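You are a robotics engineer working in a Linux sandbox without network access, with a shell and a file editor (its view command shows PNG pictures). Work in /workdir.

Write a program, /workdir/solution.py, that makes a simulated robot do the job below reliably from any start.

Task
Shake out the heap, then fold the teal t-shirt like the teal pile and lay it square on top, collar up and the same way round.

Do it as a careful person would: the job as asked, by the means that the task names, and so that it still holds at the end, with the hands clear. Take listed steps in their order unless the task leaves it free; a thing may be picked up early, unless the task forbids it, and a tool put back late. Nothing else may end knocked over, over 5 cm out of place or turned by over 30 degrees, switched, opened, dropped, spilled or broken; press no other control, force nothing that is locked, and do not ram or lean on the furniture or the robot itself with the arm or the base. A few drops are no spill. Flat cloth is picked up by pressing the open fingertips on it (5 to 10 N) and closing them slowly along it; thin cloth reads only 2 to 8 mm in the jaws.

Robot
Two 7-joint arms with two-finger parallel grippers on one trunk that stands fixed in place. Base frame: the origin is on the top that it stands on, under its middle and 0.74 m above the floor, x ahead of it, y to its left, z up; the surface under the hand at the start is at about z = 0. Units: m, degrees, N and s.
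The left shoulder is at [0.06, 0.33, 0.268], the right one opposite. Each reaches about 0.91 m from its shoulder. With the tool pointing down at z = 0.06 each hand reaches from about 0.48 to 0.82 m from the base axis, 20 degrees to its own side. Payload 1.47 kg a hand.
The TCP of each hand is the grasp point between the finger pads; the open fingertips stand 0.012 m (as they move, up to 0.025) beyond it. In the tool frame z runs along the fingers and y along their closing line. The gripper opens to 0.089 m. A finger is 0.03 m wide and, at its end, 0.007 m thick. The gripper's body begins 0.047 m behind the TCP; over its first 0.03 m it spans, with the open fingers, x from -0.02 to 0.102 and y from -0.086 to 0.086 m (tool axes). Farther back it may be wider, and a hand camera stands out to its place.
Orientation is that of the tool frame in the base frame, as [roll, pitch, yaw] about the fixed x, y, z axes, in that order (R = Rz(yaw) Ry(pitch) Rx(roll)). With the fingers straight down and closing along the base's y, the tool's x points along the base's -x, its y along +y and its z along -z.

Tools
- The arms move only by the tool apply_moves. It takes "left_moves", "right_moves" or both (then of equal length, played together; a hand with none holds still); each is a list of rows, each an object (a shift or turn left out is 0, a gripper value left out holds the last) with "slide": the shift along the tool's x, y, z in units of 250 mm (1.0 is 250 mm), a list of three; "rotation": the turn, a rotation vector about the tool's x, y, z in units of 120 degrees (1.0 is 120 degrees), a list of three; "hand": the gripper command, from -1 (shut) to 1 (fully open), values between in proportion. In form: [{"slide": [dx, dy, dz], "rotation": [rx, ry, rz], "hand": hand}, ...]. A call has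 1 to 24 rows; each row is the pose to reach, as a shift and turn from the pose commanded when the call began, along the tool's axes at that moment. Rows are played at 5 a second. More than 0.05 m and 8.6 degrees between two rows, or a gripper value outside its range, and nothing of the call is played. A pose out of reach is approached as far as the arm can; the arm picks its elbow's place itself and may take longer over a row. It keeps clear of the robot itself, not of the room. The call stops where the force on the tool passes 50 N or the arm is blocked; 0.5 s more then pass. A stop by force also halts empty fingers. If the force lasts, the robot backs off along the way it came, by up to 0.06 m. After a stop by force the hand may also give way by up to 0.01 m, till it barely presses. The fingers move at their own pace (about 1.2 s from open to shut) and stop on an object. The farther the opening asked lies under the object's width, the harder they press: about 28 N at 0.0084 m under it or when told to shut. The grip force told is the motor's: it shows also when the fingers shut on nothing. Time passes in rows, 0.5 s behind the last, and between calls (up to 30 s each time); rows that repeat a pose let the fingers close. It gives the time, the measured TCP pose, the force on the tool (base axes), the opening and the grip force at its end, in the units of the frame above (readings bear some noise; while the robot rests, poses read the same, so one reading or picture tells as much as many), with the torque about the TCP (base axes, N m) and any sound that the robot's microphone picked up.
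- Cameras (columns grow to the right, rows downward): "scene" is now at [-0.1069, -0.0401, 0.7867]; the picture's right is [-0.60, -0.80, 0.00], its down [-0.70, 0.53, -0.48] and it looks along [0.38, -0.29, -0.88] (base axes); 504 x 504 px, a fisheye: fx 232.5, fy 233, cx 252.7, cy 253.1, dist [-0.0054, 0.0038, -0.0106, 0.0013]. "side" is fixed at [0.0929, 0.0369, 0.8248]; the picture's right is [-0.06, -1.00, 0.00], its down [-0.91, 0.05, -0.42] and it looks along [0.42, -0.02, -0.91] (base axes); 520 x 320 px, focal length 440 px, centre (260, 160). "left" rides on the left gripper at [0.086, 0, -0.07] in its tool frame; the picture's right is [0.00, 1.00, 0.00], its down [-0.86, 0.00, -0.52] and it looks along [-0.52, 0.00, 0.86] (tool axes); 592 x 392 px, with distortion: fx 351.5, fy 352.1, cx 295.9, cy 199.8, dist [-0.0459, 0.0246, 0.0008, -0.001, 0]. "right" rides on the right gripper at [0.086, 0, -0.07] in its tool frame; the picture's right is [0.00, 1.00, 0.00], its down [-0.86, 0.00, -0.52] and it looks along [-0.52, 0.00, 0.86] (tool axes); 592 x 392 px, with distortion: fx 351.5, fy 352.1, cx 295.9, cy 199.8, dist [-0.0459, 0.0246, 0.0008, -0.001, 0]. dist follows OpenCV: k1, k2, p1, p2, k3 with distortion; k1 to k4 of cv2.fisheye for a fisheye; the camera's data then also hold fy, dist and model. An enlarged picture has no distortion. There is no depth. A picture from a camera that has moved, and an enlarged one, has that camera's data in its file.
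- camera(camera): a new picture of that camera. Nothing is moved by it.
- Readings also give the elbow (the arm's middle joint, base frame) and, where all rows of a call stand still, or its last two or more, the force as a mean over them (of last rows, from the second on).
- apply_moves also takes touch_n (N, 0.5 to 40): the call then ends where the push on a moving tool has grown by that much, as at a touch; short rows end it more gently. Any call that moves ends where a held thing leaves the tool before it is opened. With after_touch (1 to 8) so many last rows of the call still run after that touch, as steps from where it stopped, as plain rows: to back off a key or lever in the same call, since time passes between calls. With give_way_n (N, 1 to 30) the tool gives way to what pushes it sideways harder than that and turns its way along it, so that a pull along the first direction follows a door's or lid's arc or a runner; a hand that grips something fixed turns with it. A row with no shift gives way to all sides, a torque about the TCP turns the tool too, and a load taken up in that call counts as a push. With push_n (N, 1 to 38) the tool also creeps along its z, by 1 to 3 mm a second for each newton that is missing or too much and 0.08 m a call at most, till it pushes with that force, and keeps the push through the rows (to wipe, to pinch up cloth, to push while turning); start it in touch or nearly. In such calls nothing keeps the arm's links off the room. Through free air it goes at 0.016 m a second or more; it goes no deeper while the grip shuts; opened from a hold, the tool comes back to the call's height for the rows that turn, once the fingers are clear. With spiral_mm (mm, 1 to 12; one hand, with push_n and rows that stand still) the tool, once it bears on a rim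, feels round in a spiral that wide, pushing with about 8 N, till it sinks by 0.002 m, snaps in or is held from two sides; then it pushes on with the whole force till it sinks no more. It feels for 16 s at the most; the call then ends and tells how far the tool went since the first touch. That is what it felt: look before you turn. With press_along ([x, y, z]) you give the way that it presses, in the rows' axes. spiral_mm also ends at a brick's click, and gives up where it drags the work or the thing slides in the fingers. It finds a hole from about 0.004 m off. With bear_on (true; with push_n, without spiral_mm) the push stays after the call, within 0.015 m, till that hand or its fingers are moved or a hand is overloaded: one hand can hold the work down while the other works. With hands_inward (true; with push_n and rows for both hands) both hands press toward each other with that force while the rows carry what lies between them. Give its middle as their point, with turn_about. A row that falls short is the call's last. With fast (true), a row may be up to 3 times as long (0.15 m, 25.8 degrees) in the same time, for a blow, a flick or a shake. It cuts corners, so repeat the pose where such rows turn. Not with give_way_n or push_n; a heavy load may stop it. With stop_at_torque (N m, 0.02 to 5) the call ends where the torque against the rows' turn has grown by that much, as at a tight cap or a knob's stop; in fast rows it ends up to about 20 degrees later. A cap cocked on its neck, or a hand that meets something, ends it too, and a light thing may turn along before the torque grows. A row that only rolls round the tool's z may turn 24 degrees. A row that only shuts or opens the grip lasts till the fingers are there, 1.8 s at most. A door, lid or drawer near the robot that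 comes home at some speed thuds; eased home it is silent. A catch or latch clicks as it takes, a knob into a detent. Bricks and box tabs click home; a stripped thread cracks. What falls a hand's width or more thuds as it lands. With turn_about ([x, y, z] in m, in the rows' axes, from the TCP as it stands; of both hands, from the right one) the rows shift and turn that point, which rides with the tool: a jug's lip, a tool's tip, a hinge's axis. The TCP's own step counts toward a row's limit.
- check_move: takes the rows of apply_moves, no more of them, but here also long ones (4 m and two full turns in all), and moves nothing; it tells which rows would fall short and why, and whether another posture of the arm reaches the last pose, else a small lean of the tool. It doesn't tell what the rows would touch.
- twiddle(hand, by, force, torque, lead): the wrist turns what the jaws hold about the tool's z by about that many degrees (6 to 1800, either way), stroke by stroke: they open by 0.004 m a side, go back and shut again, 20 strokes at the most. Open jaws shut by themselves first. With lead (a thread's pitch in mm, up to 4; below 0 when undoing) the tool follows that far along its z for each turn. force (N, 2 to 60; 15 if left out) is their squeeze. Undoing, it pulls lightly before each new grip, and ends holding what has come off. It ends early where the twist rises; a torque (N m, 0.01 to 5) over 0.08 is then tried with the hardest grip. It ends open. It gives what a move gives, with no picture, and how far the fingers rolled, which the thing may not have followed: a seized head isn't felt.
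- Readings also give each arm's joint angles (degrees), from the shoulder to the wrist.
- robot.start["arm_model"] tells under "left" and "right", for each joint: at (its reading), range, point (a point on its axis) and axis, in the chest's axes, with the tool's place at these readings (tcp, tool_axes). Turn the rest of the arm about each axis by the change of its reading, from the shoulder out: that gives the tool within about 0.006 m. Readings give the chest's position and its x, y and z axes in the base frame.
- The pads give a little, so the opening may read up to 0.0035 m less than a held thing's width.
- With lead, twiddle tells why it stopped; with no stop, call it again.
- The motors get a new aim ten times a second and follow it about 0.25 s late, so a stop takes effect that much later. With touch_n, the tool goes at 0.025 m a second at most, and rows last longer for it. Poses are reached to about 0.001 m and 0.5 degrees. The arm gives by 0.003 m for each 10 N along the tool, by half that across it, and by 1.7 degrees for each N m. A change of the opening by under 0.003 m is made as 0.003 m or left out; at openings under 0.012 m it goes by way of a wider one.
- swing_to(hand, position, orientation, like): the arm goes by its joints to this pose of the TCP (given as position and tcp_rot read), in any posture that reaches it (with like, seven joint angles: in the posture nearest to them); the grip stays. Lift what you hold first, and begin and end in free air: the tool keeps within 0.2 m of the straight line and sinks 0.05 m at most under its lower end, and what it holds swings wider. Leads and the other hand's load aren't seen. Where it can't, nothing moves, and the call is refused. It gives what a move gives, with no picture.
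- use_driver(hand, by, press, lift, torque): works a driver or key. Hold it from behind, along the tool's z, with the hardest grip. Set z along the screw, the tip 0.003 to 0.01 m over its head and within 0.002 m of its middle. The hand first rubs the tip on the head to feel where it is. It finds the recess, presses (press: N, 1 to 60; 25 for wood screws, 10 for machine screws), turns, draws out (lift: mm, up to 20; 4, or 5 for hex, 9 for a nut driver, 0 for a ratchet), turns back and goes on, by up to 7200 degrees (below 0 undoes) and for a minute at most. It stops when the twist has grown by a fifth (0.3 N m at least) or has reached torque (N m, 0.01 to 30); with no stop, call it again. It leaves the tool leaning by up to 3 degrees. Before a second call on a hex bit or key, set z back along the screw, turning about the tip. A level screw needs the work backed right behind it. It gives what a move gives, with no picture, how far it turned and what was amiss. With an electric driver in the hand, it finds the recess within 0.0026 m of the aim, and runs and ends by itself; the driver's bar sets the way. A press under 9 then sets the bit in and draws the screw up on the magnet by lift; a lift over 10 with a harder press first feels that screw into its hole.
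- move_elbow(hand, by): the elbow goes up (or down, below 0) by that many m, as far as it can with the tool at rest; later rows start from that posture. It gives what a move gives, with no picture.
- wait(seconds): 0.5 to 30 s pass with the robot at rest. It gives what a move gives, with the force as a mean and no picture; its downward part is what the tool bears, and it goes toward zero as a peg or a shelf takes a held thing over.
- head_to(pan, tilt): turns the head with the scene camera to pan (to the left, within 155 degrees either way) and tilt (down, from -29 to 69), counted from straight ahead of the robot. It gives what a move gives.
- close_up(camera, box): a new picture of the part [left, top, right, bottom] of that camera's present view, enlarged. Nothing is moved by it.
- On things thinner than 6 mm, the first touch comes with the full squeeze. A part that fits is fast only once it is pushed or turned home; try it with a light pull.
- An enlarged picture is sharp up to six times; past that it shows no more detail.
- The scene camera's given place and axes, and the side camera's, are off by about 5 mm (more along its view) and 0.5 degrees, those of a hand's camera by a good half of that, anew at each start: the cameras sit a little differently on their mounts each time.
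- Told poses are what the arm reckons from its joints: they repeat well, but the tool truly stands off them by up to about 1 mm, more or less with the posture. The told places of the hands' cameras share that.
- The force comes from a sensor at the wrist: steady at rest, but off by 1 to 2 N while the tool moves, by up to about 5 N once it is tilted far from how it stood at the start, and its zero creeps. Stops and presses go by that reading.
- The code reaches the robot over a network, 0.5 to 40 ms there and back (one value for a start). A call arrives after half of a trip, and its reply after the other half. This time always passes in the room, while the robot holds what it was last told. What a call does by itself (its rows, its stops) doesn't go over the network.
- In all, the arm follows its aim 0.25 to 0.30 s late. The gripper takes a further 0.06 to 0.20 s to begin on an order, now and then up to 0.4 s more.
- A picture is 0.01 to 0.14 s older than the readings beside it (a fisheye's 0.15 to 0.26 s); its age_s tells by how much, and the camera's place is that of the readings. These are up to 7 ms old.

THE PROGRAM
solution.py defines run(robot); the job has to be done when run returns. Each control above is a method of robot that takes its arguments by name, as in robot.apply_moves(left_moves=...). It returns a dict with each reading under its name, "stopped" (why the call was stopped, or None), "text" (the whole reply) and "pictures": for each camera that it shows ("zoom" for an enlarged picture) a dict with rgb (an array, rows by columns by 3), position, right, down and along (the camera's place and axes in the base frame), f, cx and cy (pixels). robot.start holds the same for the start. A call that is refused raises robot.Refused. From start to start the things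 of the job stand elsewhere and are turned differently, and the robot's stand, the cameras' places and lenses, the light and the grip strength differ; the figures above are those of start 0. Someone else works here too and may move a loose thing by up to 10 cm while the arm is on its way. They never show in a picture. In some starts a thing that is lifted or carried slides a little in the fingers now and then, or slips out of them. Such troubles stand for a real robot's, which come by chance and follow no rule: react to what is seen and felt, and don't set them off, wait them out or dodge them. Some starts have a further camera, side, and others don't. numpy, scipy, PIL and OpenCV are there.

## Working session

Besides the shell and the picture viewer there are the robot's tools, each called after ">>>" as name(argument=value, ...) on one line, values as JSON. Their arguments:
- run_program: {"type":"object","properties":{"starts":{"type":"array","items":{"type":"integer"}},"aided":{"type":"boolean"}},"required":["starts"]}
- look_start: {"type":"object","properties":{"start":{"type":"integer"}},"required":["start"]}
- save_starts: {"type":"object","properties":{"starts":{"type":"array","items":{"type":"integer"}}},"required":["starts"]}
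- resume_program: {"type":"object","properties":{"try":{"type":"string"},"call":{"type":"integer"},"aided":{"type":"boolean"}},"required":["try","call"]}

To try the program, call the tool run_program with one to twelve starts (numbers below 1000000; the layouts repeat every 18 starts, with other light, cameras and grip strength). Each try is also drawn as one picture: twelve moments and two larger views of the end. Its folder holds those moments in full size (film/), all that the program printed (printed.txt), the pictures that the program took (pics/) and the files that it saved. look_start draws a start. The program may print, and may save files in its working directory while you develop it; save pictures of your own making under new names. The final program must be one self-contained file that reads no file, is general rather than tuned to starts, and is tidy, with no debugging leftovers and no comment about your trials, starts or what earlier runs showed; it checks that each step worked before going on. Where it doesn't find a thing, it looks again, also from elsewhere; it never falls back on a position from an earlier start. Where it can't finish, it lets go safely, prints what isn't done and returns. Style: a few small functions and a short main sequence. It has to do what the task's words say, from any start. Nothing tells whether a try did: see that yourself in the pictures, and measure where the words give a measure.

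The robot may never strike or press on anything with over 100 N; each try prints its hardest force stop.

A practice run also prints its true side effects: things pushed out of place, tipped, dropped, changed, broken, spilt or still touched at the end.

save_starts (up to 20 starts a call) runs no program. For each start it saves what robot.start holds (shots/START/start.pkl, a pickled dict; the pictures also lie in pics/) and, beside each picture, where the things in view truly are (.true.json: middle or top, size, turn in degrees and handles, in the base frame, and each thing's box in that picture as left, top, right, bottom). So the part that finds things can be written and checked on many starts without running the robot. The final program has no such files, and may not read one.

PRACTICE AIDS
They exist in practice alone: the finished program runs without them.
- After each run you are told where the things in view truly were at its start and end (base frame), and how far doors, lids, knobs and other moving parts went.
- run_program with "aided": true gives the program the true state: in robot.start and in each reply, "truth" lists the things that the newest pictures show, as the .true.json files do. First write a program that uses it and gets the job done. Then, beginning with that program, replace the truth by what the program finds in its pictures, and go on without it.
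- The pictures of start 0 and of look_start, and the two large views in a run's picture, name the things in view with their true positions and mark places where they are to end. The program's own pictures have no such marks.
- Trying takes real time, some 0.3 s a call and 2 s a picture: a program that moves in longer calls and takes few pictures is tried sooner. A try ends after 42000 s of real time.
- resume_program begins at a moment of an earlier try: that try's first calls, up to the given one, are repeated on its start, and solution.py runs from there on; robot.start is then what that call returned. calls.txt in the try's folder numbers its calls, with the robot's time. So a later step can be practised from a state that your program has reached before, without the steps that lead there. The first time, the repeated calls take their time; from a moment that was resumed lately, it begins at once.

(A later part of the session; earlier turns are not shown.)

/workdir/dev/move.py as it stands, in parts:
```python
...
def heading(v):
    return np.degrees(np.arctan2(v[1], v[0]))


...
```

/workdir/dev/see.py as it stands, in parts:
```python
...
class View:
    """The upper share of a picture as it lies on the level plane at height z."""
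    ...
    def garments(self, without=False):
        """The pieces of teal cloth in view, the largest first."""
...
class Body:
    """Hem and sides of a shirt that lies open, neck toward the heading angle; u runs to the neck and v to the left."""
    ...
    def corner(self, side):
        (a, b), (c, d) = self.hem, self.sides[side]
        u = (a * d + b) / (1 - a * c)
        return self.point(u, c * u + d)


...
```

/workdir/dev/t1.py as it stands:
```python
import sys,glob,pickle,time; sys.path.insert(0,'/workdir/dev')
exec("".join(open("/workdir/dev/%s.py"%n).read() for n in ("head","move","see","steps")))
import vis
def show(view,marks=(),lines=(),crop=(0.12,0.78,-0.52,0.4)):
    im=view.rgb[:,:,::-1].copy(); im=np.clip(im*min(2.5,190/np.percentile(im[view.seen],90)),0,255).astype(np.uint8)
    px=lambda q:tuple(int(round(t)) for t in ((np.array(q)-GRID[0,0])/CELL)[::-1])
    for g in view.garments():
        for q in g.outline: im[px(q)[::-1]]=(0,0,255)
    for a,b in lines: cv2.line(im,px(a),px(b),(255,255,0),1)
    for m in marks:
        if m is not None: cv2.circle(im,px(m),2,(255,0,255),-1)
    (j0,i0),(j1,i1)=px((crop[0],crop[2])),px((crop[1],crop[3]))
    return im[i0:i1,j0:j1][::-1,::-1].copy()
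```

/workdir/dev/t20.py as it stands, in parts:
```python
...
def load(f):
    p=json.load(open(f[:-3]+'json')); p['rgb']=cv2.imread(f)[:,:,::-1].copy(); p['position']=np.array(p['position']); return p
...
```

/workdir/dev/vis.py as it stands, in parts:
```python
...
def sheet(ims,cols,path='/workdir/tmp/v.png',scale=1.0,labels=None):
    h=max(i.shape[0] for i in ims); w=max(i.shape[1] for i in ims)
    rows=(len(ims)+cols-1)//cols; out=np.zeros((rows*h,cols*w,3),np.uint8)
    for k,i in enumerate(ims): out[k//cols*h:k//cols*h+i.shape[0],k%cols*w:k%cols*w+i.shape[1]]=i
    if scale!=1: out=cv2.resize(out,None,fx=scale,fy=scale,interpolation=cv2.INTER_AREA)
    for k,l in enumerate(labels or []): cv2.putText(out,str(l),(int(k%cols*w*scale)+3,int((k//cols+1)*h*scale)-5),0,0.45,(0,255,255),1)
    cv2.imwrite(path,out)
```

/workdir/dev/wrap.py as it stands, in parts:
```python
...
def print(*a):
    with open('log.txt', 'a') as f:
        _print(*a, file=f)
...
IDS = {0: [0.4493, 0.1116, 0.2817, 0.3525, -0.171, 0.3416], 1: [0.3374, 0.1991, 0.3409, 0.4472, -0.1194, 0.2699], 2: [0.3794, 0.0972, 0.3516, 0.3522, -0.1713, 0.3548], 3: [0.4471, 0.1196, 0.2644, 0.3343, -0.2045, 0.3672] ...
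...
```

```bash
cd /workdir; cat dev/t23.py; python dev/t23.py 025 8 54 57 44 55 56 65
```

```text
"""t23.py RUN starts: all looks in a row per start"""
exec(open('/workdir/dev/t1.py').read())
import re
ims=[];labels=[];N=int(sys.argv[2])
for s in sys.argv[3:]:
    d='/workdir/runs/%s_start%s/'%(sys.argv[1],s); log=open(d+'log.txt').read()
    print(s,' '.join(re.sub(r'LOOK area (\S+) motif (?:False|\[.*?\]) (\S+)(?: fault (\S+) w (\S+) head (\S+) len (\S+))?.*',r'(\1 \2 \3 \4 \5 \6)',l.strip())[:60] for l in log.splitlines() if l.startswith(('LOOK','==','Trying','INJ','While','Not','Runtime'))))
    fs=sorted(glob.glob(d+'*look_scene.pkl'))[1:][-N:]
    for k in range(-(-len(fs)//N)*N):
        if k<len(fs):
            p=pickle.load(open(fs[k],'rb'))[0]; im=show(View(p),crop=(0.1,0.8,-0.55,0.2)); ims.append(cv2.resize(im,(214,200),interpolation=cv2.INTER_AREA)); labels.append(s+' '+fs[k].split('/')[-1][:4])
        else: ims.append(np.zeros((200,214,3),np.uint8)); labels.append('')
vis.sheet(ims,N,labels=labels)
54 (0.028 0.0022    ) == shake_out (0.080 0.0046 0.0017 0.319 -84.4 0.297) == lay_flat (0.139 0.0090 0.0011 0.312 32.2 0.428) == tuck 1 INJECTED SLIP ('tuck', 1, ['left']) Trying again: the shirt has slipped out of a hand == let_go (0.068 0.0004 0.0047 0.181 28.6 0.439) == shake_out (0.097 0.0093 0.0023 0.325 -1.2 0.290) == lay_flat (0.108 0.0093    ) == shake_out (0.055 0.0000    ) == shake_out (0.074 0.0000    ) == shake_out (0.098 0.0043    ) == shake_out (0.089 0.0036    ) == shake_out RuntimeError: time limit
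57 (0.034 0.0000    ) == shake_out (0.099 0.0061 0.0014 0.325 6.8 0.322) == lay_flat (0.149 0.0093 0.0008 0.322 29.6 0.438) == tuck 1 (0.111 0.0092 0.0008 0.235 29.2 0.445) == tuck -1 (0.075 0.0094 0.0010 0.168 29.4 0.439) == lift_strip == stack == stack_faults
44 (0.029 0.0023    ) == shake_out (0.085 0.0059 0.0013 0.316 -93.9 0.289) == lay_flat (0.138 0.0090 0.0009 0.314 30.2 0.434) == tuck 1 (0.102 0.0089 0.0008 0.236 29.2 0.434) == tuck -1 (0.069 0.0094 0.0009 0.164 29.8 0.430) == lift_strip == stack == stack_faults
55 (0.029 0.0025    ) == shake_out (0.083 0.0044 0.0020 0.324 -82.4 0.270) == lay_flat (0.144 0.0092 0.0013 0.313 29.3 0.441) == tuck 1 (0.109 0.0093 0.0010 0.240 29.2 0.443) == tuck -1 (0.070 0.0098 0.0012 0.167 28.1 0.441) == lift_strip INJECTED SLIP ('lift_strip', 1, ['left']) Trying again: the shirt has slipped out of a hand == let_go (0.042 0.0000    ) == shake_out Trying again: the shirt has been moved == let_go (0.042 0.0000    ) == shake_out Trying again: the shirt has been moved == let_go (0.042 0.0000    ) == shake_out Trying again: the shirt has been moved == let_go (0.042 0.0000    ) == shake_out Trying again: the shirt has been moved == let_go (0.042 0.0000    ) == shake_out Trying again: the shirt has been moved == let_go (0.042 0.0000    ) == shake_out Trying again: the shirt has been moved == let_go (0.042 0.0000    ) == shake_out Trying again: the shirt has been moved == let_go (0.042 0.0000    ) == shake_out Trying again: the shirt has been moved == let_go (0.042 0.0000    ) == shake_out Trying again: the shirt has been moved == let_go Not done: the shirt is not folded and not on the pile.
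56 (0.029 0.0023    ) == shake_out (0.087 0.0066 0.0016 0.315 -97.8 0.281) == lay_flat (0.139 0.0091 0.0010 0.313 30.2 0.431) == tuck 1 (0.106 0.0085 0.0011 0.232 29.4 0.437) == tuck -1 INJECTED SLIP ('tuck', 3, ['right']) Trying again: the shirt has slipped out of a hand == let_go (0.043 0.0000    ) == shake_out (0.045 0.0000    ) == shake_out Trying again: the shirt has been moved == let_go (0.044 0.0000    ) == shake_out Trying again: the shirt has been moved == let_go (0.045 0.0000    ) == shake_out Trying again: the shirt has been moved == let_go (0.045 0.0000    ) == shake_out Trying again: the shirt has been moved == let_go (0.044 0.0000    ) == shake_out Trying again: left hand out of reach, approached as far as t == let_go (0.044 0.0000    ) == shake_out Trying again: left hand out of reach, approached as far as t == let_go (0.044 0.0000    ) == shake_out Trying again: left hand out of reach, approached as far as t == let_go (0.044 0.0000    ) == shake_out Trying again: left hand out of reach, approached as far as t == let_go (0.044 0.0000    ) == shake_out Trying again: left hand out of reach, approached as far as t == let_go Not done: the shirt is not folded and not on the pile.
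65 (0.033 0.0000    ) == shake_out (0.098 0.0063 0.0014 0.324 6.2 0.319) == lay_flat (0.138 0.0084 0.0015 0.324 29.5 0.433) == tuck 1 (0.106 0.0085 0.0010 0.238 28.4 0.441) == tuck -1 (0.071 0.0085 0.0011 0.168 29.6 0.437) == lift_strip == stack == stack_faults
```

View /workdir/tmp/v.png

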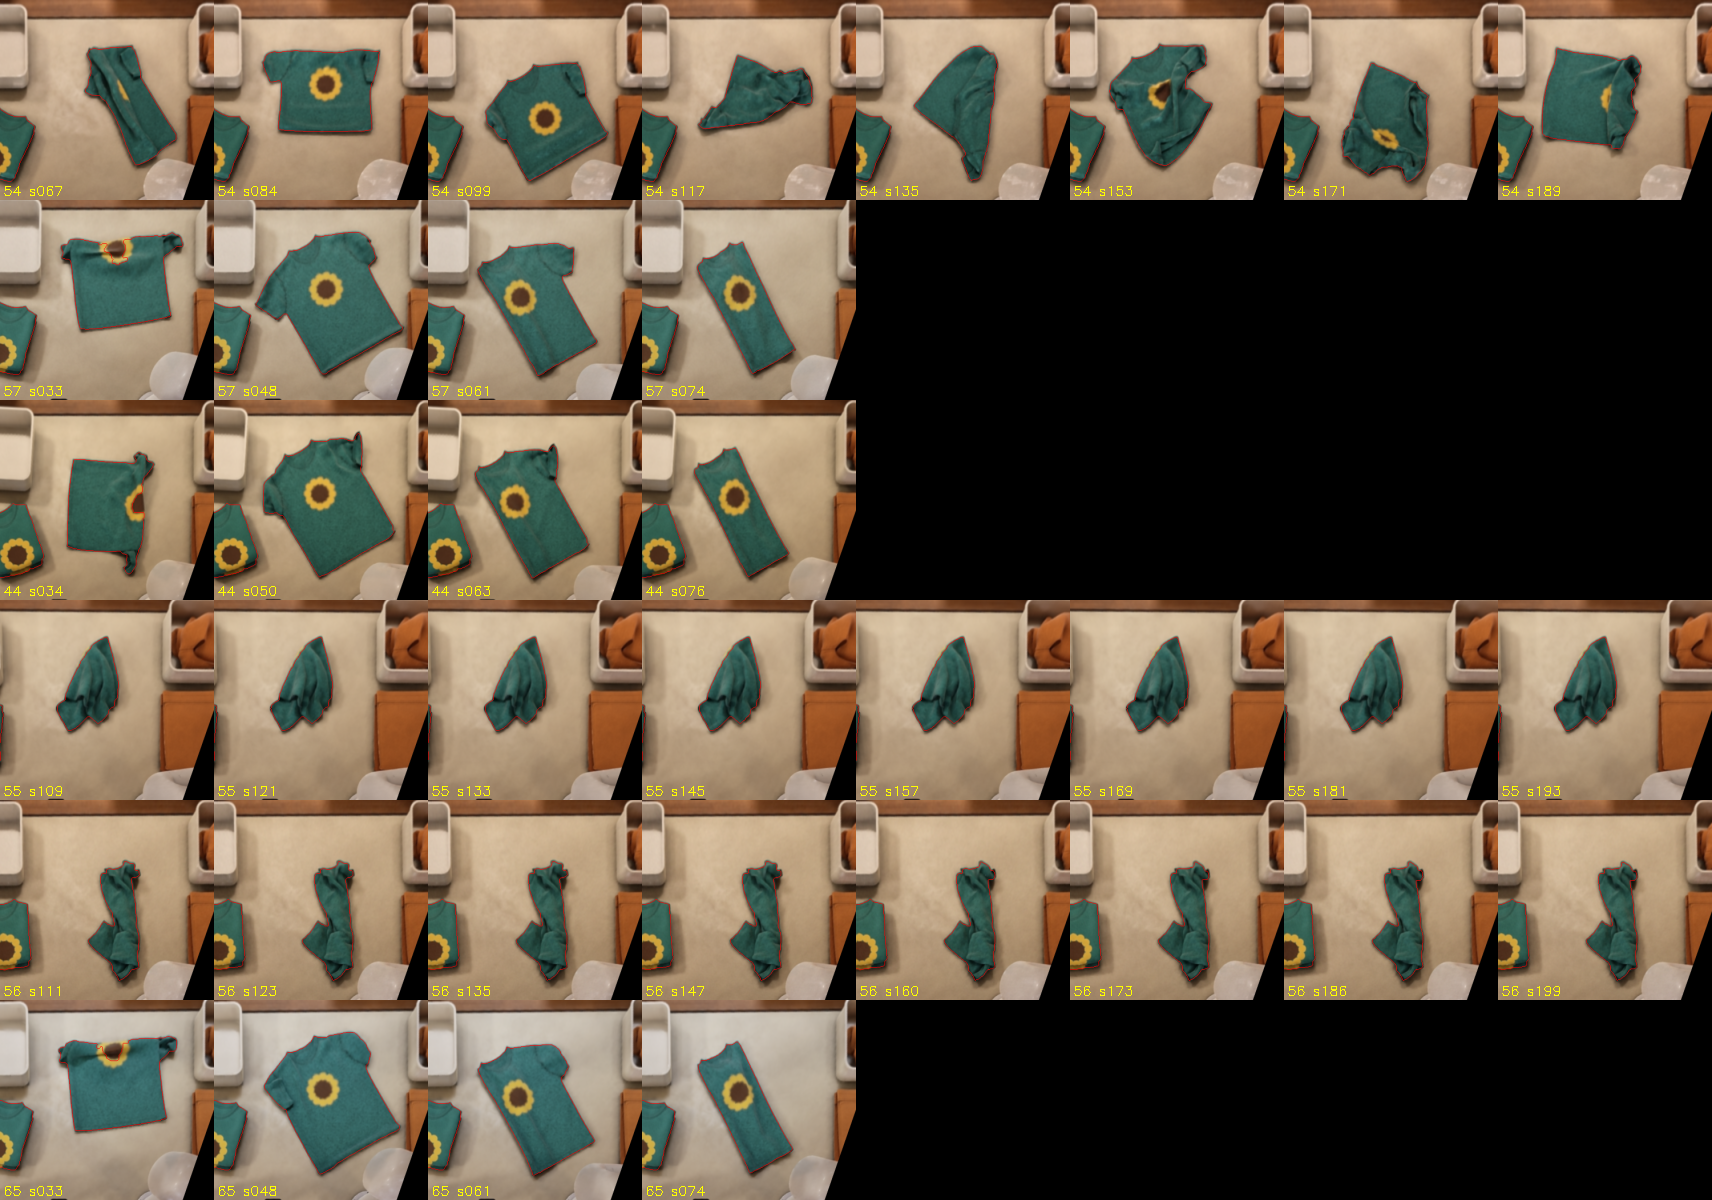

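```bash
cd /workdir; for s in 54 57 44 55 56 65; do head -1 runs/025_start$s/log.txt; done; grep -n -A40 "INJECTED" runs/025_start56/log.txt | cut -c1-230 | head -90
```

```text
VARIANT 8 {'slip': ('tuck', 1, ['left'])}
VARIANT 9 {}
VARIANT 10 {}
VARIANT 1 {'slip': ('lift_strip', 1, ['left'])}
VARIANT 2 {'slip': ('tuck', 3, ['right'])}
VARIANT 16 {}
78:INJECTED SLIP ('tuck', 3, ['right'])
79- #73 apply t=116.0 real=2329 | [0.547, -0.014, 0.16] w=0.0036 F=[0, 0, 0] [30, 28, 7, 91, -4, 62, 67] | [0.231, -0.212, 0.134] w=0.0297 F=[0, 0, 0] [17, -55, 20, 172, 19, 62, -10] 
80- #74 apply t=117.4 real=2365 | [0.547, -0.014, 0.16] w=0.0036 F=[0, 0, 0] [30, 28, 7, 91, -4, 62, 67] | [0.231, -0.212, 0.134] w=0.0000 F=[0, 0, 0] [17, -56, 20, 173, 19, 62, -10] 
81-Trying again: the shirt has slipped out of a hand
82-== let_go
83- #75 apply fast t=119.3 real=2403 | [0.49, 0.025, 0.209] w=0.0395 F=[0, 0, 0] [28, 12, 8, 105, -2, 63, 66] | [0.231, -0.212, 0.134] w=0.0000 F=[0, 0, 0] [17, -56, 20, 173, 19, 62, -10] 
84- #76 apply fast t=120.9 real=2409 | [0.328, 0.42, 0.3] w=0.0395 F=[0, 0, 1] [8, -42, -19, 139, -12, 82, 25] | [0.231, -0.212, 0.134] w=0.0000 F=[0, 0, 0] [17, -56, 20, 173, 19, 62, -10] 
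85- #77 apply fast t=122.1 real=2413 | [0.328, 0.419, 0.299] w=0.0395 F=[0, 0, 0] [8, -42, -19, 139, -13, 82, 25] | [0.21, -0.227, 0.18] w=0.0400 F=[0, 0, 0] [16, -63, 16, 167, 14, 78, -10] 
86- #78 apply fast t=124.3 real=2419 | [0.328, 0.419, 0.299] w=0.0395 F=[0, 0, 0] [8, -42, -19, 139, -13, 82, 25] | [0.332, -0.538, 0.3] w=0.0400 F=[0, 0, 0] [-2, -31, -28, 130, -14, 78, -53] 
87- #79 apply t=125.2 real=2422 | [0.328, 0.42, 0.3] w=0.0448 F=[0, 0, 0] [8, -42, -19, 139, -13, 82, 25] | [0.332, -0.538, 0.3] w=0.0440 F=[0, 0, 0] [-2, -31, -28, 130, -14, 78, -53] 
88- #80 apply fast t=126.2 real=2425 | [0.33, 0.419, 0.3] w=0.0448 F=[0, 0, 0] [8, -41, -19, 138, -12, 82, 25] | [0.33, -0.54, 0.3] w=0.0440 F=[0, 0, 0] [-2, -31, -28, 130, -14, 78, -53] 
89-LOOK area 0.043 motif False 0.0000
90-    truth {'own_corners': [[0.227, -0.205, 0.002], [0.252, -0.222, 0.006], [0.544, -0.082, 0.009], [0.493, -0.076, 0.001]], 'neck': [0.562, 0.03, 0.012], 'top_z': 0.051, 'lies_open': 0.3}
91-== shake_out
92- #82 swing t=128.6 real=2433 | [0.36, 0.17, 0.27] w=0.0448 F=[0, 0, 0] [27, -27, 1, 136, 1, 71, 62] | [0.33, -0.54, 0.3] w=0.0440 F=[0, 0, 0] [-2, -31, -28, 130, -14, 78, -53] 
93- #83 swing t=132.3 real=2446 | [0.36, 0.17, 0.27] w=0.0448 F=[0, 0, 0] [27, -27, 1, 136, 1, 71, 62] | [0.4, -0.4, 0.27] w=0.0440 F=[0, 0, 0] [-6, -26, -5, 134, -2, 71, -163] 
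94- #84 apply fast t=133.9 real=2451 | [0.563, 0.02, 0.17] w=0.0347 F=[0, 0, 0] [28, 26, 4, 92, -2, 62, 67] | [0.238, -0.172, 0.169] w=0.0347 F=[0, 0, 0] [22, -49, 20, 164, 16, 64, -154] 
95-   offset [-0.01, 0.002] agreement 0.87 spot [0.563, 0.02]
96-   offset [-0.016, 0.002] agreement 0.96 spot [0.239, -0.17]
97- #87 apply fast t=135.8 real=2459 | [0.561, 0.02, 0.067] w=0.0347 F=[0, 0, 0] [29, 34, 4, 98, -3, 49, 68] | [0.223, -0.168, 0.069] w=0.0347 F=[0, 0, 0] [26, -34, 26, 174, 22, 40, -152] 
98- #88 apply t=136.8 real=2470 | [0.564, 0.02, 0.04] w=0.0347 F=[0, -1, 0] [29, 37, 4, 98, -3, 46, 68] | [0.223, -0.168, 0.039] w=0.0347 F=[0, 0, 0] [24, -23, 27, 174, 21, 31, -151] 
99- #89 apply push_n t=139.6 real=2548 | [0.564, 0.021, 0.029] w=0.0039 F=[0, 1, 7] [29, 38, 3, 98, -3, 44, 68] | [0.224, -0.168, 0.032] w=0.0036 F=[0, 0, 8] [24, -21, 29, 174, 20, 28, -150] 
100- #90 apply t=141.5 real=2603 | [0.563, 0.02, 0.117] w=0.0039 F=[0, -1, 0] [28, 30, 4, 95, -2, 55, 67] | [0.222, -0.17, 0.117] w=0.0036 F=[0, 0, 0] [27, -45, 21, 171, 19, 54, -151] 
101- #91 apply t=144.4 real=2684 | [0.459, -0.025, 0.4] w=0.0039 F=[0, -1, 0] [34, 14, 9, 71, -2, 95, 67] | [0.461, -0.356, 0.4] w=0.0036 F=[0, 0, 0] [-5, -13, 1, 102, 0, 91, -140] 
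102- #92 apply t=146.7 real=2764 | [0.46, 0.001, 0.4] w=0.0039 F=[1, -4, 0] [32, 10, 8, 76, -1, 94, 67] | [0.46, -0.383, 0.399] w=0.0036 F=[0, 4, 0] [-7, -13, -1, 102, 0, 90, -140] stopped in row 1 (right hand): the force on the t
103- #93 apply fast t=148.3 real=2823 | [0.459, 0.001, 0.402] w=0.0039 F=[1, -4, -1] [32, 10, 8, 76, -1, 94, 67] | [0.459, -0.383, 0.399] w=0.0036 F=[0, 3, 0] [-6, -13, -2, 103, 0, 90, -140] 
104- #95 apply t=151.7 real=2932 | [0.232, 0.036, 0.409] w=0.0039 F=[6, 0, 0] [38, -25, 15, 110, 6, 95, 59] | [0.589, 0.036, 0.409] w=0.0031 F=[-6, 0, 0] [25, 32, 18, 47, -10, 90, -136] 
105- #96 apply t=154.5 real=3038 | [0.233, -0.222, 0.082] w=0.0039 F=[5, 0, 0] [52, 32, 24, 101, -17, 50, 77] | [0.589, -0.25, 0.077] w=0.0031 F=[-5, 0, 0] [0, 24, 9, 112, -4, 44, -137] 
106- #97 apply t=155.6 real=3073 | [0.229, -0.22, 0.12] w=0.0347 F=[1, 0, 0] [51, 28, 26, 100, -14, 54, 75] | [0.59, -0.253, 0.122] w=0.0353 F=[0, 0, 0] [-1, 19, 10, 111, -3, 49, -138] 
107- #98 apply fast t=158.4 real=3099 | [0.329, 0.419, 0.301] w=0.0347 F=[0, 0, 0] [18, -44, -26, 138, -18, 84, -5] | [0.331, -0.54, 0.301] w=0.0353 F=[0, 0, 0] [-10, -29, -22, 130, -11, 78, -176] 
108-LOOK area 0.045 motif False 0.0000
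109-    truth {'own_corners': [[0.533, -0.295, 0.018], [0.535, -0.158, 0.01], [0.236, -0.199, 0.031], [0.297, -0.117, 0.002]], 'neck': [0.163, -0.225, 0.021], 'top_z': 0.057, 'lies_open': 0.32}
110-== shake_out
111- #100 swing t=159.8 real=3107 | [0.36, 0.17, 0.27] w=0.0347 F=[0, 0, 0] [28, -27, 0, 135, 0, 72, 18] | [0.331, -0.54, 0.301] w=0.0353 F=[0, 0, 0] [-10, -29, -22, 130, -11, 77, -175] 
112- #101 swing t=160.9 real=3111 | [0.36, 0.17, 0.27] w=0.0347 F=[0, 0, 0] [28, -27, 0, 136, 0, 71, 18] | [0.401, -0.399, 0.27] w=0.0353 F=[0, 0, 0] [-6, -25, -4, 134, -2, 71, -158] 
113- #102 apply fast t=163.3 real=3120 | [0.205, -0.231, 0.169] w=0.0347 F=[0, 0, 0] [53, 26, 27, 95, -13, 62, 74] | [0.575, -0.253, 0.172] w=0.0353 F=[0, 0, 0] [3, 13, 6, 111, -1, 56, -139] 
114-   offset [-0.026, 0.002] agreement 0.92 spot [0.204, -0.23]
115-   offset [-0.026, 0.017] agreement 0.85 spot [0.575, -0.253]
116-Trying again: the shirt has been moved
117-== let_go
118- #105 apply fast t=164.6 real=3129 | [0.187, -0.162, 0.211] w=0.0400 F=[0, 0, 0] [48, 9, 29, 110, -5, 62, 70] | [0.575, -0.253, 0.172] w=0.0353 F=[0, 0, 0] [3, 13, 6, 111, -1, 56, -139] 
```

```bash
cd /workdir
cat dev/t20.py; python dev/t20.py 021; grep END runs/025_start{57,44,65}/log.txt
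```

```text
"""t20.py RUN...: unaided runs: final top view in the frame of the pile as first seen, with measures"""
import sys,glob,json,cv2,numpy as np; sys.path.insert(0,'/workdir/dev'); import vis
exec(''.join(open('/workdir/dev/%s.py'%n).read() for n in ('head','move','see','steps')))
def load(f):
    p=json.load(open(f[:-3]+'json')); p['rgb']=cv2.imread(f)[:,:,::-1].copy(); p['position']=np.array(p['position']); return p
def rect(p,c,ang,z,res=0.001,h=0.15):
    a=np.arange(h,-h,-res); U,V=np.meshgrid(a,a,indexing='ij')
    P=c+U[...,None]*way(ang)+V[...,None]*way(ang+90)
    uv=project(p,np.dstack([P,np.full(U.shape,z)])).astype(np.float32)
    im=cv2.remap(p['rgb'][:,:,::-1].copy(),uv,None,cv2.INTER_CUBIC)
    im=np.clip(im*min(2.5,200/np.percentile(im,90)),0,255).astype(np.uint8)
    px=lambda u,v:(int(round((h-v)/res)),int(round((h-u)/res)))
    cv2.rectangle(im,px(0.107,0.088),px(-0.107,-0.088),(255,255,0),1)
    cv2.rectangle(im,px(0.1145+0.015,0.0945+0.015),px(-0.1145-0.015,-0.0945-0.015),(0,0,255),1)
    return im
ims=[];labels=[]
for d in sum([sorted(glob.glob('/workdir/runs/%s*/'%r)) for r in sys.argv[1:]],[]):
    ps=[load(f) for f in sorted(glob.glob(d+'pics/*_left.png'))]
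    tops=[p for p in ps if abs(p['position'][2]-0.44)<0.006]; ends=[p for p in ps if abs(p['position'][2]-0.46)<0.006]
    if not ends: print(d,'no end'); continue
    xy=tops[1]['position'][:2]-(0.11,0)
    top=nearest(tops[1],0.038,xy); m,sides,ang=top.box(); m=np.array(m)
    q=max(range(4),key=lambda k:way(ang+90*k)@(m-top.motif)); ang+=90*q
    for p in ends:
        g=nearest(p,0.06,xy); u,v=(g.outline-m)@way(ang),(g.outline-m)@way(ang+90); b=g.box()
        w=lambda lo,hi:'%+.0f/%+.0f'%(1000*v[(u>lo)&(u<hi)].max(),1000*v[(u>lo)&(u<hi)].min())
        print(d[14:-1],'pile %.0fx%.0f'%(1000*sides[q%2],1000*sides[1-q%2]),'u %+.0f/%+.0f'%(1000*u.max(),1000*u.min()),'v far',w(0.02,0.2),'near',w(-0.2,-0.07),'box %.0fx%.0f turn %+.1f fill %.2f'%(1000*max(b[1]),1000*min(b[1]),(b[2]-ang+45)%90-45,g.area/np.prod(b[1])),'print %+.0f %+.0f'%(1000*(g.motif-top.motif)@way(ang),1000*(g.motif-top.motif)@way(ang+90)))
        ims.append(rect(p,m,ang,0.06)); labels.append(d[14:-1])
vis.sheet(ims,6 if len(ims)>8 else 3 if len(ims)<7 else 4,labels=labels)
021_start41 pile 214x176 u +121/-115 v far +101/-87 near +87/-85 box 232x186 turn +3.6 fill 0.91 print +3 +5
021_start42 pile 217x180 u +117/-117 v far +89/-102 near +87/-86 box 233x191 turn -0.1 fill 0.89 print -2 -5
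021_start43 pile 215x178 u +122/-115 v far +107/-96 near +89/-86 box 232x204 turn +2.8 fill 0.87 print +3 +1
021_start45 pile 217x180 u +113/-115 v far +96/-101 near +93/-88 box 228x196 turn -1.2 fill 0.90 print -6 -0
021_start46 pile 217x179 u +123/-119 v far +96/-92 near +90/-86 box 237x190 turn +3.3 fill 0.89 print -3 -3
021_start48 pile 211x175 u +114/-114 v far +90/-94 near +81/-91 box 226x184 turn +1.0 fill 0.89 print -2 -6
runs/025_start57/log.txt:END neck [0.102, -0.001, 0.043] corners [[0.098, -0.098, 0.048], [0.098, 0.092, 0.064], [-0.105, 0.085, 0.068], [-0.102, -0.093, 0.057]] own [[0.075, 0.064, 0.048], [0.07, -0.046, 0.047], [0.038, -0.012, 0.052], [0.025, 0.027, 0.054]] 0.078
runs/025_start44/log.txt:END neck [0.1, 0.002, 0.043] corners [[-0.112, -0.083, 0.058], [0.1, -0.077, 0.071], [0.085, 0.096, 0.059], [-0.12, 0.077, 0.058]] own [[0.081, 0.068, 0.046], [0.049, -0.037, 0.065], [0.03, -0.025, 0.06], [0.039, 0.004, 0.054]] 0.081
runs/025_start65/log.txt:END neck [0.101, 0.008, 0.043] corners [[0.098, -0.096, 0.049], [0.091, 0.092, 0.061], [-0.117, 0.076, 0.059], [-0.11, -0.079, 0.059]] own [[0.069, 0.068, 0.047], [0.05, -0.023, 0.056], [0.026, -0.027, 0.058], [0.028, 0.022, 0.046]] 0.079
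```

View /workdir/tmp/v.png

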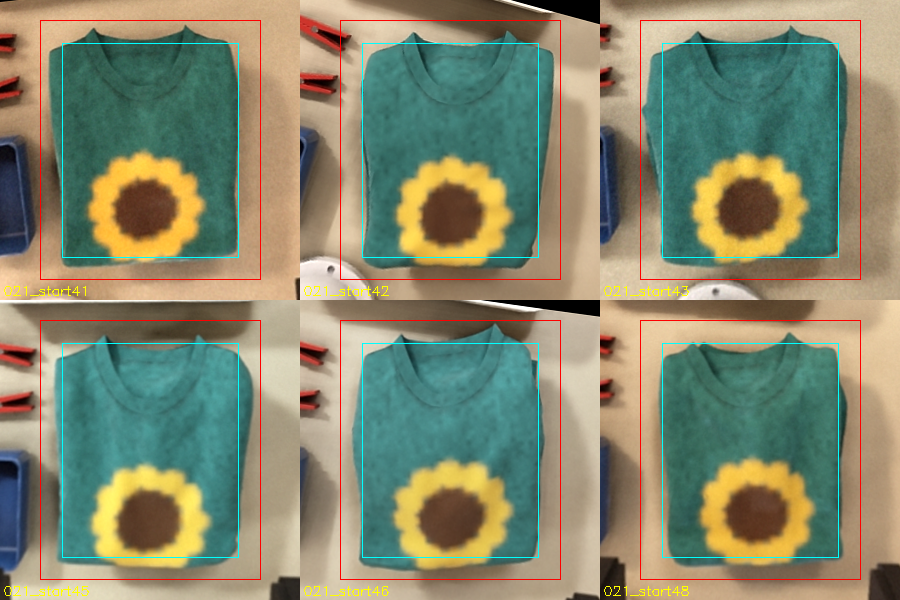

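```bash
cd /workdir; ls runs/021_start43 runs/025_start57 | head -80; cat shots/1013/pics/*scene.true.json 2>/dev/null | head -c 2500
```

```text
runs/021_start43:
calls.txt
film
film.png
pics
printed.txt
solution.py

runs/025_start57:
calls.txt
film
film.png
log.txt
pics
printed.txt
s003_start_left.pkl
s004_start_right.pkl
s006_start_scene.pkl
s007_start_scene.pkl
s009_start_left.pkl
s011_start_left.pkl
s013_look_scene.pkl
s016_shake_out_left.pkl
s020_shake_out_left.pkl
s021_shake_out_right.pkl
s029_shake_out_scene.pkl
s033_look_scene.pkl
s037_lay_flat_left.pkl
s038_lay_flat_right.pkl
s048_look_scene.pkl
s052_tuck_left.pkl
s053_tuck_right.pkl
s061_look_scene.pkl
s065_tuck_left.pkl
s066_tuck_right.pkl
s074_look_scene.pkl
s078_lift_strip_left.pkl
s079_lift_strip_right.pkl
s090_stack_scene.pkl
s098_peek_right.pkl
s103_stack_faults_left.pkl
s105_end_scene.pkl
s106_end_scene.pkl
solution.py
{"time_s": 0.0, "things": [{"name": "teal t-shirt", "centre": [0.441, -0.067, 0.032], "corners": [[0.39, -0.168, 0.004], [0.558, -0.02, 0.008], [0.485, 0.031, 0.002], [0.341, -0.138, 0.004]], "top_z": 0.111, "own_corners": [[0.445, -0.146, 0.001], [0.436, -0.074, 0.001], [0.539, -0.018, 0.001], [0.364, -0.122, 0.001]], "lies_open": 0.21, "neck": [0.463, 0.017, 0.005], "box": [248, 325, 299, 373]}, {"name": "folded teal t-shirt", "centre": [0.288, 0.194, 0.031], "size": [0.189, 0.229, 0.021], "yaw": -97.0, "tilt": 0, "foot_top_z": [0.021, 0.042], "box": [165, 348, 233, 409]}, {"name": "folded teal t-shirt", "centre": [0.287, 0.191, 0.01], "size": [0.189, 0.229, 0.021], "yaw": -100.0, "tilt": 0, "foot_top_z": [-0.002, 0.022], "box": [165, 362, 232, 412]}, {"name": "laundry tray", "centre": [0.61, 0.256, 0.03], "size": [0.3, 0.23, 0.06], "yaw": -89.0, "tilt": 0, "foot_top_z": [0.0, 0.06], "box":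 [159, 288, 235, 338]}, {"name": "storm peg", "centre": [0.42, 0.37, 0.008], "size": [0.076, 0.02, 0.016], "yaw": -100.0, "tilt": 0, "foot_top_z": [0.0, 0.016], "box": [158, 342, 176, 351]}, {"name": "storm peg", "centre": [0.36, 0.37, 0.008], "size": [0.076, 0.02, 0.016], "yaw": -82.0, "tilt": 0, "foot_top_z": [0.0, 0.016], "box": [153, 354, 173, 362]}, {"name": "peg tin", "centre": [0.25, 0.37, 0.02], "size": [0.075, 0.12, 0.04], "yaw": -90.0, "tilt": 0, "foot_top_z": [0.0, 0.04], "box": [135, 362, 172, 399]}, {"name": "folded orange shorts", "centre": [0.329, -0.624, 0.024], "size": [0.317, 0.278, 0.016], "yaw": -89.0, "tilt": 0, "foot_top_z": [0.016, 0.032], "box": [352, 324, 445, 403]}, {"name": "folded orange shorts", "centre": [0.309, -0.627, 0.008], "size": [0.317, 0.278, 0.016], "yaw": -91.0, "tilt": 0, "foot_top_z": [-0.003, 0.018], "box": [350, 326, 443, 407]}, {"name": "orange shorts", "centre": [0.613, -0.6, 0.038], "corners": [[0.576, -0.749, 0.006], [0.695, -0.723, 0.007], [0.668, -0.493, 0.005], [0.521, -0.525, 0.038]], "top_z": 0.119, "own_corners": [[0.568, -0.589, 0.005], [0.577, -0.719, 0.005], [0.681, -0.718, 0.01], [0.707, -0.57, 0.006]], "lies_open": 0.18, "neck": [0.634, -0.675, 0.005], "box": [362, 293, 405, 327]}]}
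```

```bash
cd /workdir; cat dev/t11.py; python dev/t11.py 025_start57 025_start44 025_start65; ls runs/021_start43/film
```

```text
"""t11.py dirs...: hang picture, side view and oblique end view"""
import sys,glob,pickle,cv2,numpy as np; sys.path.insert(0,'/workdir/dev'); import vis
rows=[[],[]]; labels=[]
N=lambda im:np.clip(im*min(2.5,190/np.percentile(im,90)),0,255).astype(np.uint8)
for d in sys.argv[1:]:
    L=lambda g:pickle.load(open(sorted(glob.glob('/workdir/runs/%s/*%s.pkl'%(d,g)))[-1],'rb'))[0]['rgb'][:,:,::-1]
    rows[0].append(N(cv2.resize(L('end_scene')[70:450,70:450],(440,440))))
    rows[1].append(N(cv2.copyMakeBorder(L('peek_right')[40:340,100:540][::-1,::-1].copy(),0,140,0,0,0)))
    labels.append(d)
n=len(labels); k=3 if n>4 else n
out=[]
for i in range(0,n,k):
    r=np.vstack([np.hstack(rows[0][i:i+k]),np.hstack(rows[1][i:i+k])[:260]])
    for j,l in enumerate(labels[i:i+k]): cv2.putText(r,l,(440*j+5,15),0,0.5,(0,255,255))
    out.append(cv2.copyMakeBorder(r,0,0,0,440*k-r.shape[1],0))
cv2.imwrite('/workdir/tmp/v.png',np.vstack(out))
00_0s.png
01_12s.png
02_29s.png
03_50s.png
04_64s.png
05_76s.png
06_88s.png
07_102s.png
08_119s.png
09_143s.png
10_161s.png
11_176s.png
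```

View /workdir/tmp/v.png

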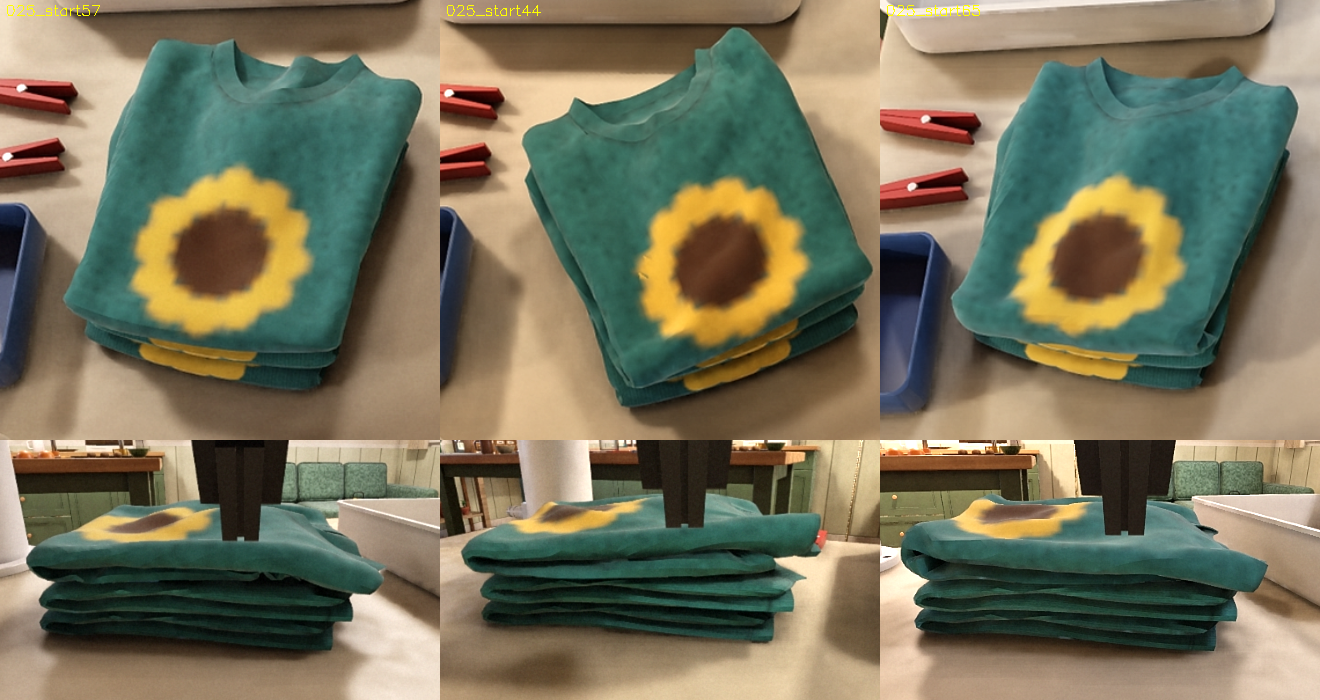

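```bash
cd /workdir; cat dev/t1.py; cat > dev/t24.py <<'E'
"""t24.py RUN_start files: fits for looks"""
exec(open('/workdir/dev/t1.py').read())
class Pl: width=0.178; length=0.215
ims=[];labels=[]
for f in sorted(glob.glob('/workdir/runs/%s/*%s.pkl'%(sys.argv[1],sys.argv[2])))[int(sys.argv[3]):]:
    p,t,r=pickle.load(open(f,'rb')); v=View(p)
    gs=[g for g in v.garments() if g.middle[1]<0.08]
    if gs:
        g=gs[0]; fits=sorted([Body(g.outline,a) for a in range(0,360,15)],key=lambda b:b.fault)[:3]
        print(f[-22:],'area %.3f'%g.area,['f %.4f w %.3f l %.3f h %.0f m %s'%(b.fault,b.width,b.length,heading(b.along),g.motif is not None and round((g.motif-b.corner(1))@b.along,3)) for b in fits if b.fault<1])
    ims.append(cv2.resize(show(v,crop=(0.1,0.85,-0.55,0.2)),(340,340),interpolation=cv2.INTER_AREA)); labels.append(f.split('/')[-1][:9])
vis.sheet(ims,5,labels=labels)
E
python dev/t24.py 025_start54 _scene 5; grep -n "offset\|Trying" runs/025_start55/log.txt | tail -12; grep -n "!!\|Trying" runs/025_start56/log.txt | tail -5 | cut -c1-400
```

```text
import sys,glob,pickle,time; sys.path.insert(0,'/workdir/dev')
exec("".join(open("/workdir/dev/%s.py"%n).read() for n in ("head","move","see","steps")))
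import vis
def show(view,marks=(),lines=(),crop=(0.12,0.78,-0.52,0.4)):
    im=view.rgb[:,:,::-1].copy(); im=np.clip(im*min(2.5,190/np.percentile(im[view.seen],90)),0,255).astype(np.uint8)
    px=lambda q:tuple(int(round(t)) for t in ((np.array(q)-GRID[0,0])/CELL)[::-1])
    for g in view.garments():
        for q in g.outline: im[px(q)[::-1]]=(0,0,255)
    for a,b in lines: cv2.line(im,px(a),px(b),(255,255,0),1)
    for m in marks:
        if m is not None: cv2.circle(im,px(m),2,(255,0,255),-1)
    (j0,i0),(j1,i1)=px((crop[0],crop[2])),px((crop[1],crop[3]))
    return im[i0:i1,j0:j1][::-1,::-1].copy()
54/s049_look_scene.pkl area 0.139 ['f 0.0011 w 0.312 l 0.428 h 32 m 0.252', 'f 0.0011 w 0.312 l 0.429 h 31 m 0.254', 'f 0.0014 w 0.312 l 0.430 h 33 m 0.249']
54/s067_look_scene.pkl area 0.068 ['f 0.0047 w 0.181 l 0.438 h 29 m 0.26', 'f 0.0049 w 0.181 l 0.438 h 28 m 0.261', 'f 0.0049 w 0.181 l 0.438 h 28 m 0.261']
80_shake_out_scene.pkl area 0.185 ['f 0.0407 w 0.321 l 0.509 h -12 m 0.179', 'f 0.0423 w 0.173 l 0.694 h 116 m 0.216', 'f 0.0426 w 0.173 l 0.695 h 117 m 0.217']
54/s084_look_scene.pkl area 0.097 ['f 0.0023 w 0.325 l 0.290 h -1 m 0.169', 'f 0.0027 w 0.324 l 0.295 h 3 m 0.157', 'f 0.0029 w 0.324 l 0.301 h 4 m 0.154']
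54/s099_look_scene.pkl area 0.108 ['f 0.0038 w 0.309 l 0.347 h 29 m 0.166', 'f 0.0045 w 0.309 l 0.360 h 25 m 0.175', 'f 0.0067 w 0.305 l 0.379 h -54 m 0.16']
12_shake_out_scene.pkl area 0.153 ['f 0.0429 w 0.224 l 0.500 h -131 m False', 'f 0.0430 w 0.224 l 0.500 h -130 m False', 'f 0.0432 w 0.226 l 0.501 h -133 m False']
54/s117_look_scene.pkl area 0.055 ['f 0.0283 w 0.095 l 0.399 h 90 m False', 'f 0.0289 w 0.093 l 0.402 h 93 m False', 'f 0.0290 w 0.095 l 0.392 h 87 m False']
30_shake_out_scene.pkl area 0.127 ['f 0.0271 w 0.169 l 0.603 h 105 m False', 'f 0.0272 w 0.169 l 0.603 h 105 m False', 'f 0.0273 w 0.171 l 0.594 h 108 m False']
54/s135_look_scene.pkl area 0.074 ['f 0.0217 w 0.138 l 0.441 h 156 m False', 'f 0.0217 w 0.138 l 0.441 h 156 m False', 'f 0.0217 w 0.138 l 0.441 h 156 m False']
48_shake_out_scene.pkl area 0.199 ['f 0.0356 w 0.185 l 0.715 h 103 m False', 'f 0.0361 w 0.363 l 0.651 h -96 m False', 'f 0.0362 w 0.183 l 0.719 h 104 m False']
54/s153_look_scene.pkl area 0.098 ['f 0.0206 w 0.311 l 0.421 h -41 m 0.123', 'f 0.0292 w 0.313 l 0.386 h 29 m 0.287', 'f 0.0327 w 0.267 l 0.408 h 19 m 0.271']
66_shake_out_scene.pkl area 0.190 ['f 0.0428 w 0.429 l 0.621 h -91 m False', 'f 0.0449 w 0.386 l 0.634 h 95 m False', 'f 0.0456 w 0.312 l 0.606 h 76 m False']
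54/s171_look_scene.pkl area 0.088 ['f 0.0073 w 0.360 l 0.307 h -110 m 0.145', 'f 0.0116 w 0.228 l 0.384 h 166 m 0.189', 'f 0.0132 w 0.202 l 0.394 h 172 m 0.199']
84_shake_out_scene.pkl area 0.142 ['f 0.0166 w 0.367 l 0.592 h -85 m False', 'f 0.0281 w 0.232 l 0.416 h -1 m False', 'f 0.0289 w 0.227 l 0.494 h -15 m False']
54/s189_look_scene.pkl area 0.095 ['f 0.0029 w 0.311 l 0.330 h -98 m 0.198', 'f 0.0029 w 0.311 l 0.330 h -97 m 0.198', 'f 0.0053 w 0.310 l 0.330 h -6 m 0.158']
193:   offset [-0.01, 0.002] agreement 0.98 spot [0.368, -0.053]
194:   offset [-0.036, 0.004] agreement 0.97 spot [0.653, -0.17]
195:Trying again: the shirt has been moved
209:   offset [-0.01, 0.002] agreement 0.98 spot [0.368, -0.053]
210:   offset [-0.036, 0.004] agreement 0.98 spot [0.653, -0.17]
211:Trying again: the shirt has been moved
225:   offset [-0.01, 0.002] agreement 0.98 spot [0.368, -0.053]
226:   offset [-0.035, 0.004] agreement 0.97 spot [0.653, -0.17]
227:Trying again: the shirt has been moved
241:   offset [-0.01, 0.002] agreement 0.98 spot [0.368, -0.053]
242:   offset [-0.036, 0.004] agreement 0.98 spot [0.653, -0.17]
243:Trying again: the shirt has been moved
218:Trying again: left hand out of reach, approached as far as the arm can: row 1 (row 1: the arm would meet the other arm; short by 0.039 m and 0.0 degrees)
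235:    !! left hand out of reach, approached as far as the arm can: row 1 (row 1: the arm would meet the other arm; short by 0.037 m and 0.0 degrees)
236:Trying again: left hand out of reach, approached as far as the arm can: row 1 (row 1: the arm would meet the other arm; short by 0.037 m and 0.0 degrees)
253:    !! left hand out of reach, approached as far as the arm can: row 1 (row 1: the arm would meet the other arm; short by 0.036 m and 0.0 degrees)
254:Trying again: left hand out of reach, approached as far as the arm can: row 1 (row 1: the arm would meet the other arm; short by 0.036 m and 0.0 degrees)Traceback (most recent call last):
  File "/workdir/dev/t24.py", line 6, in <module>
    p,t,r=pickle.load(open(f,'rb')); v=View(p)
                                       ~~~~^^^
  File "<string>", line 258, in __init__
  File "<string>", line 238, in project
ValueError: not enough values to unpack (expected 5, got 4)
```

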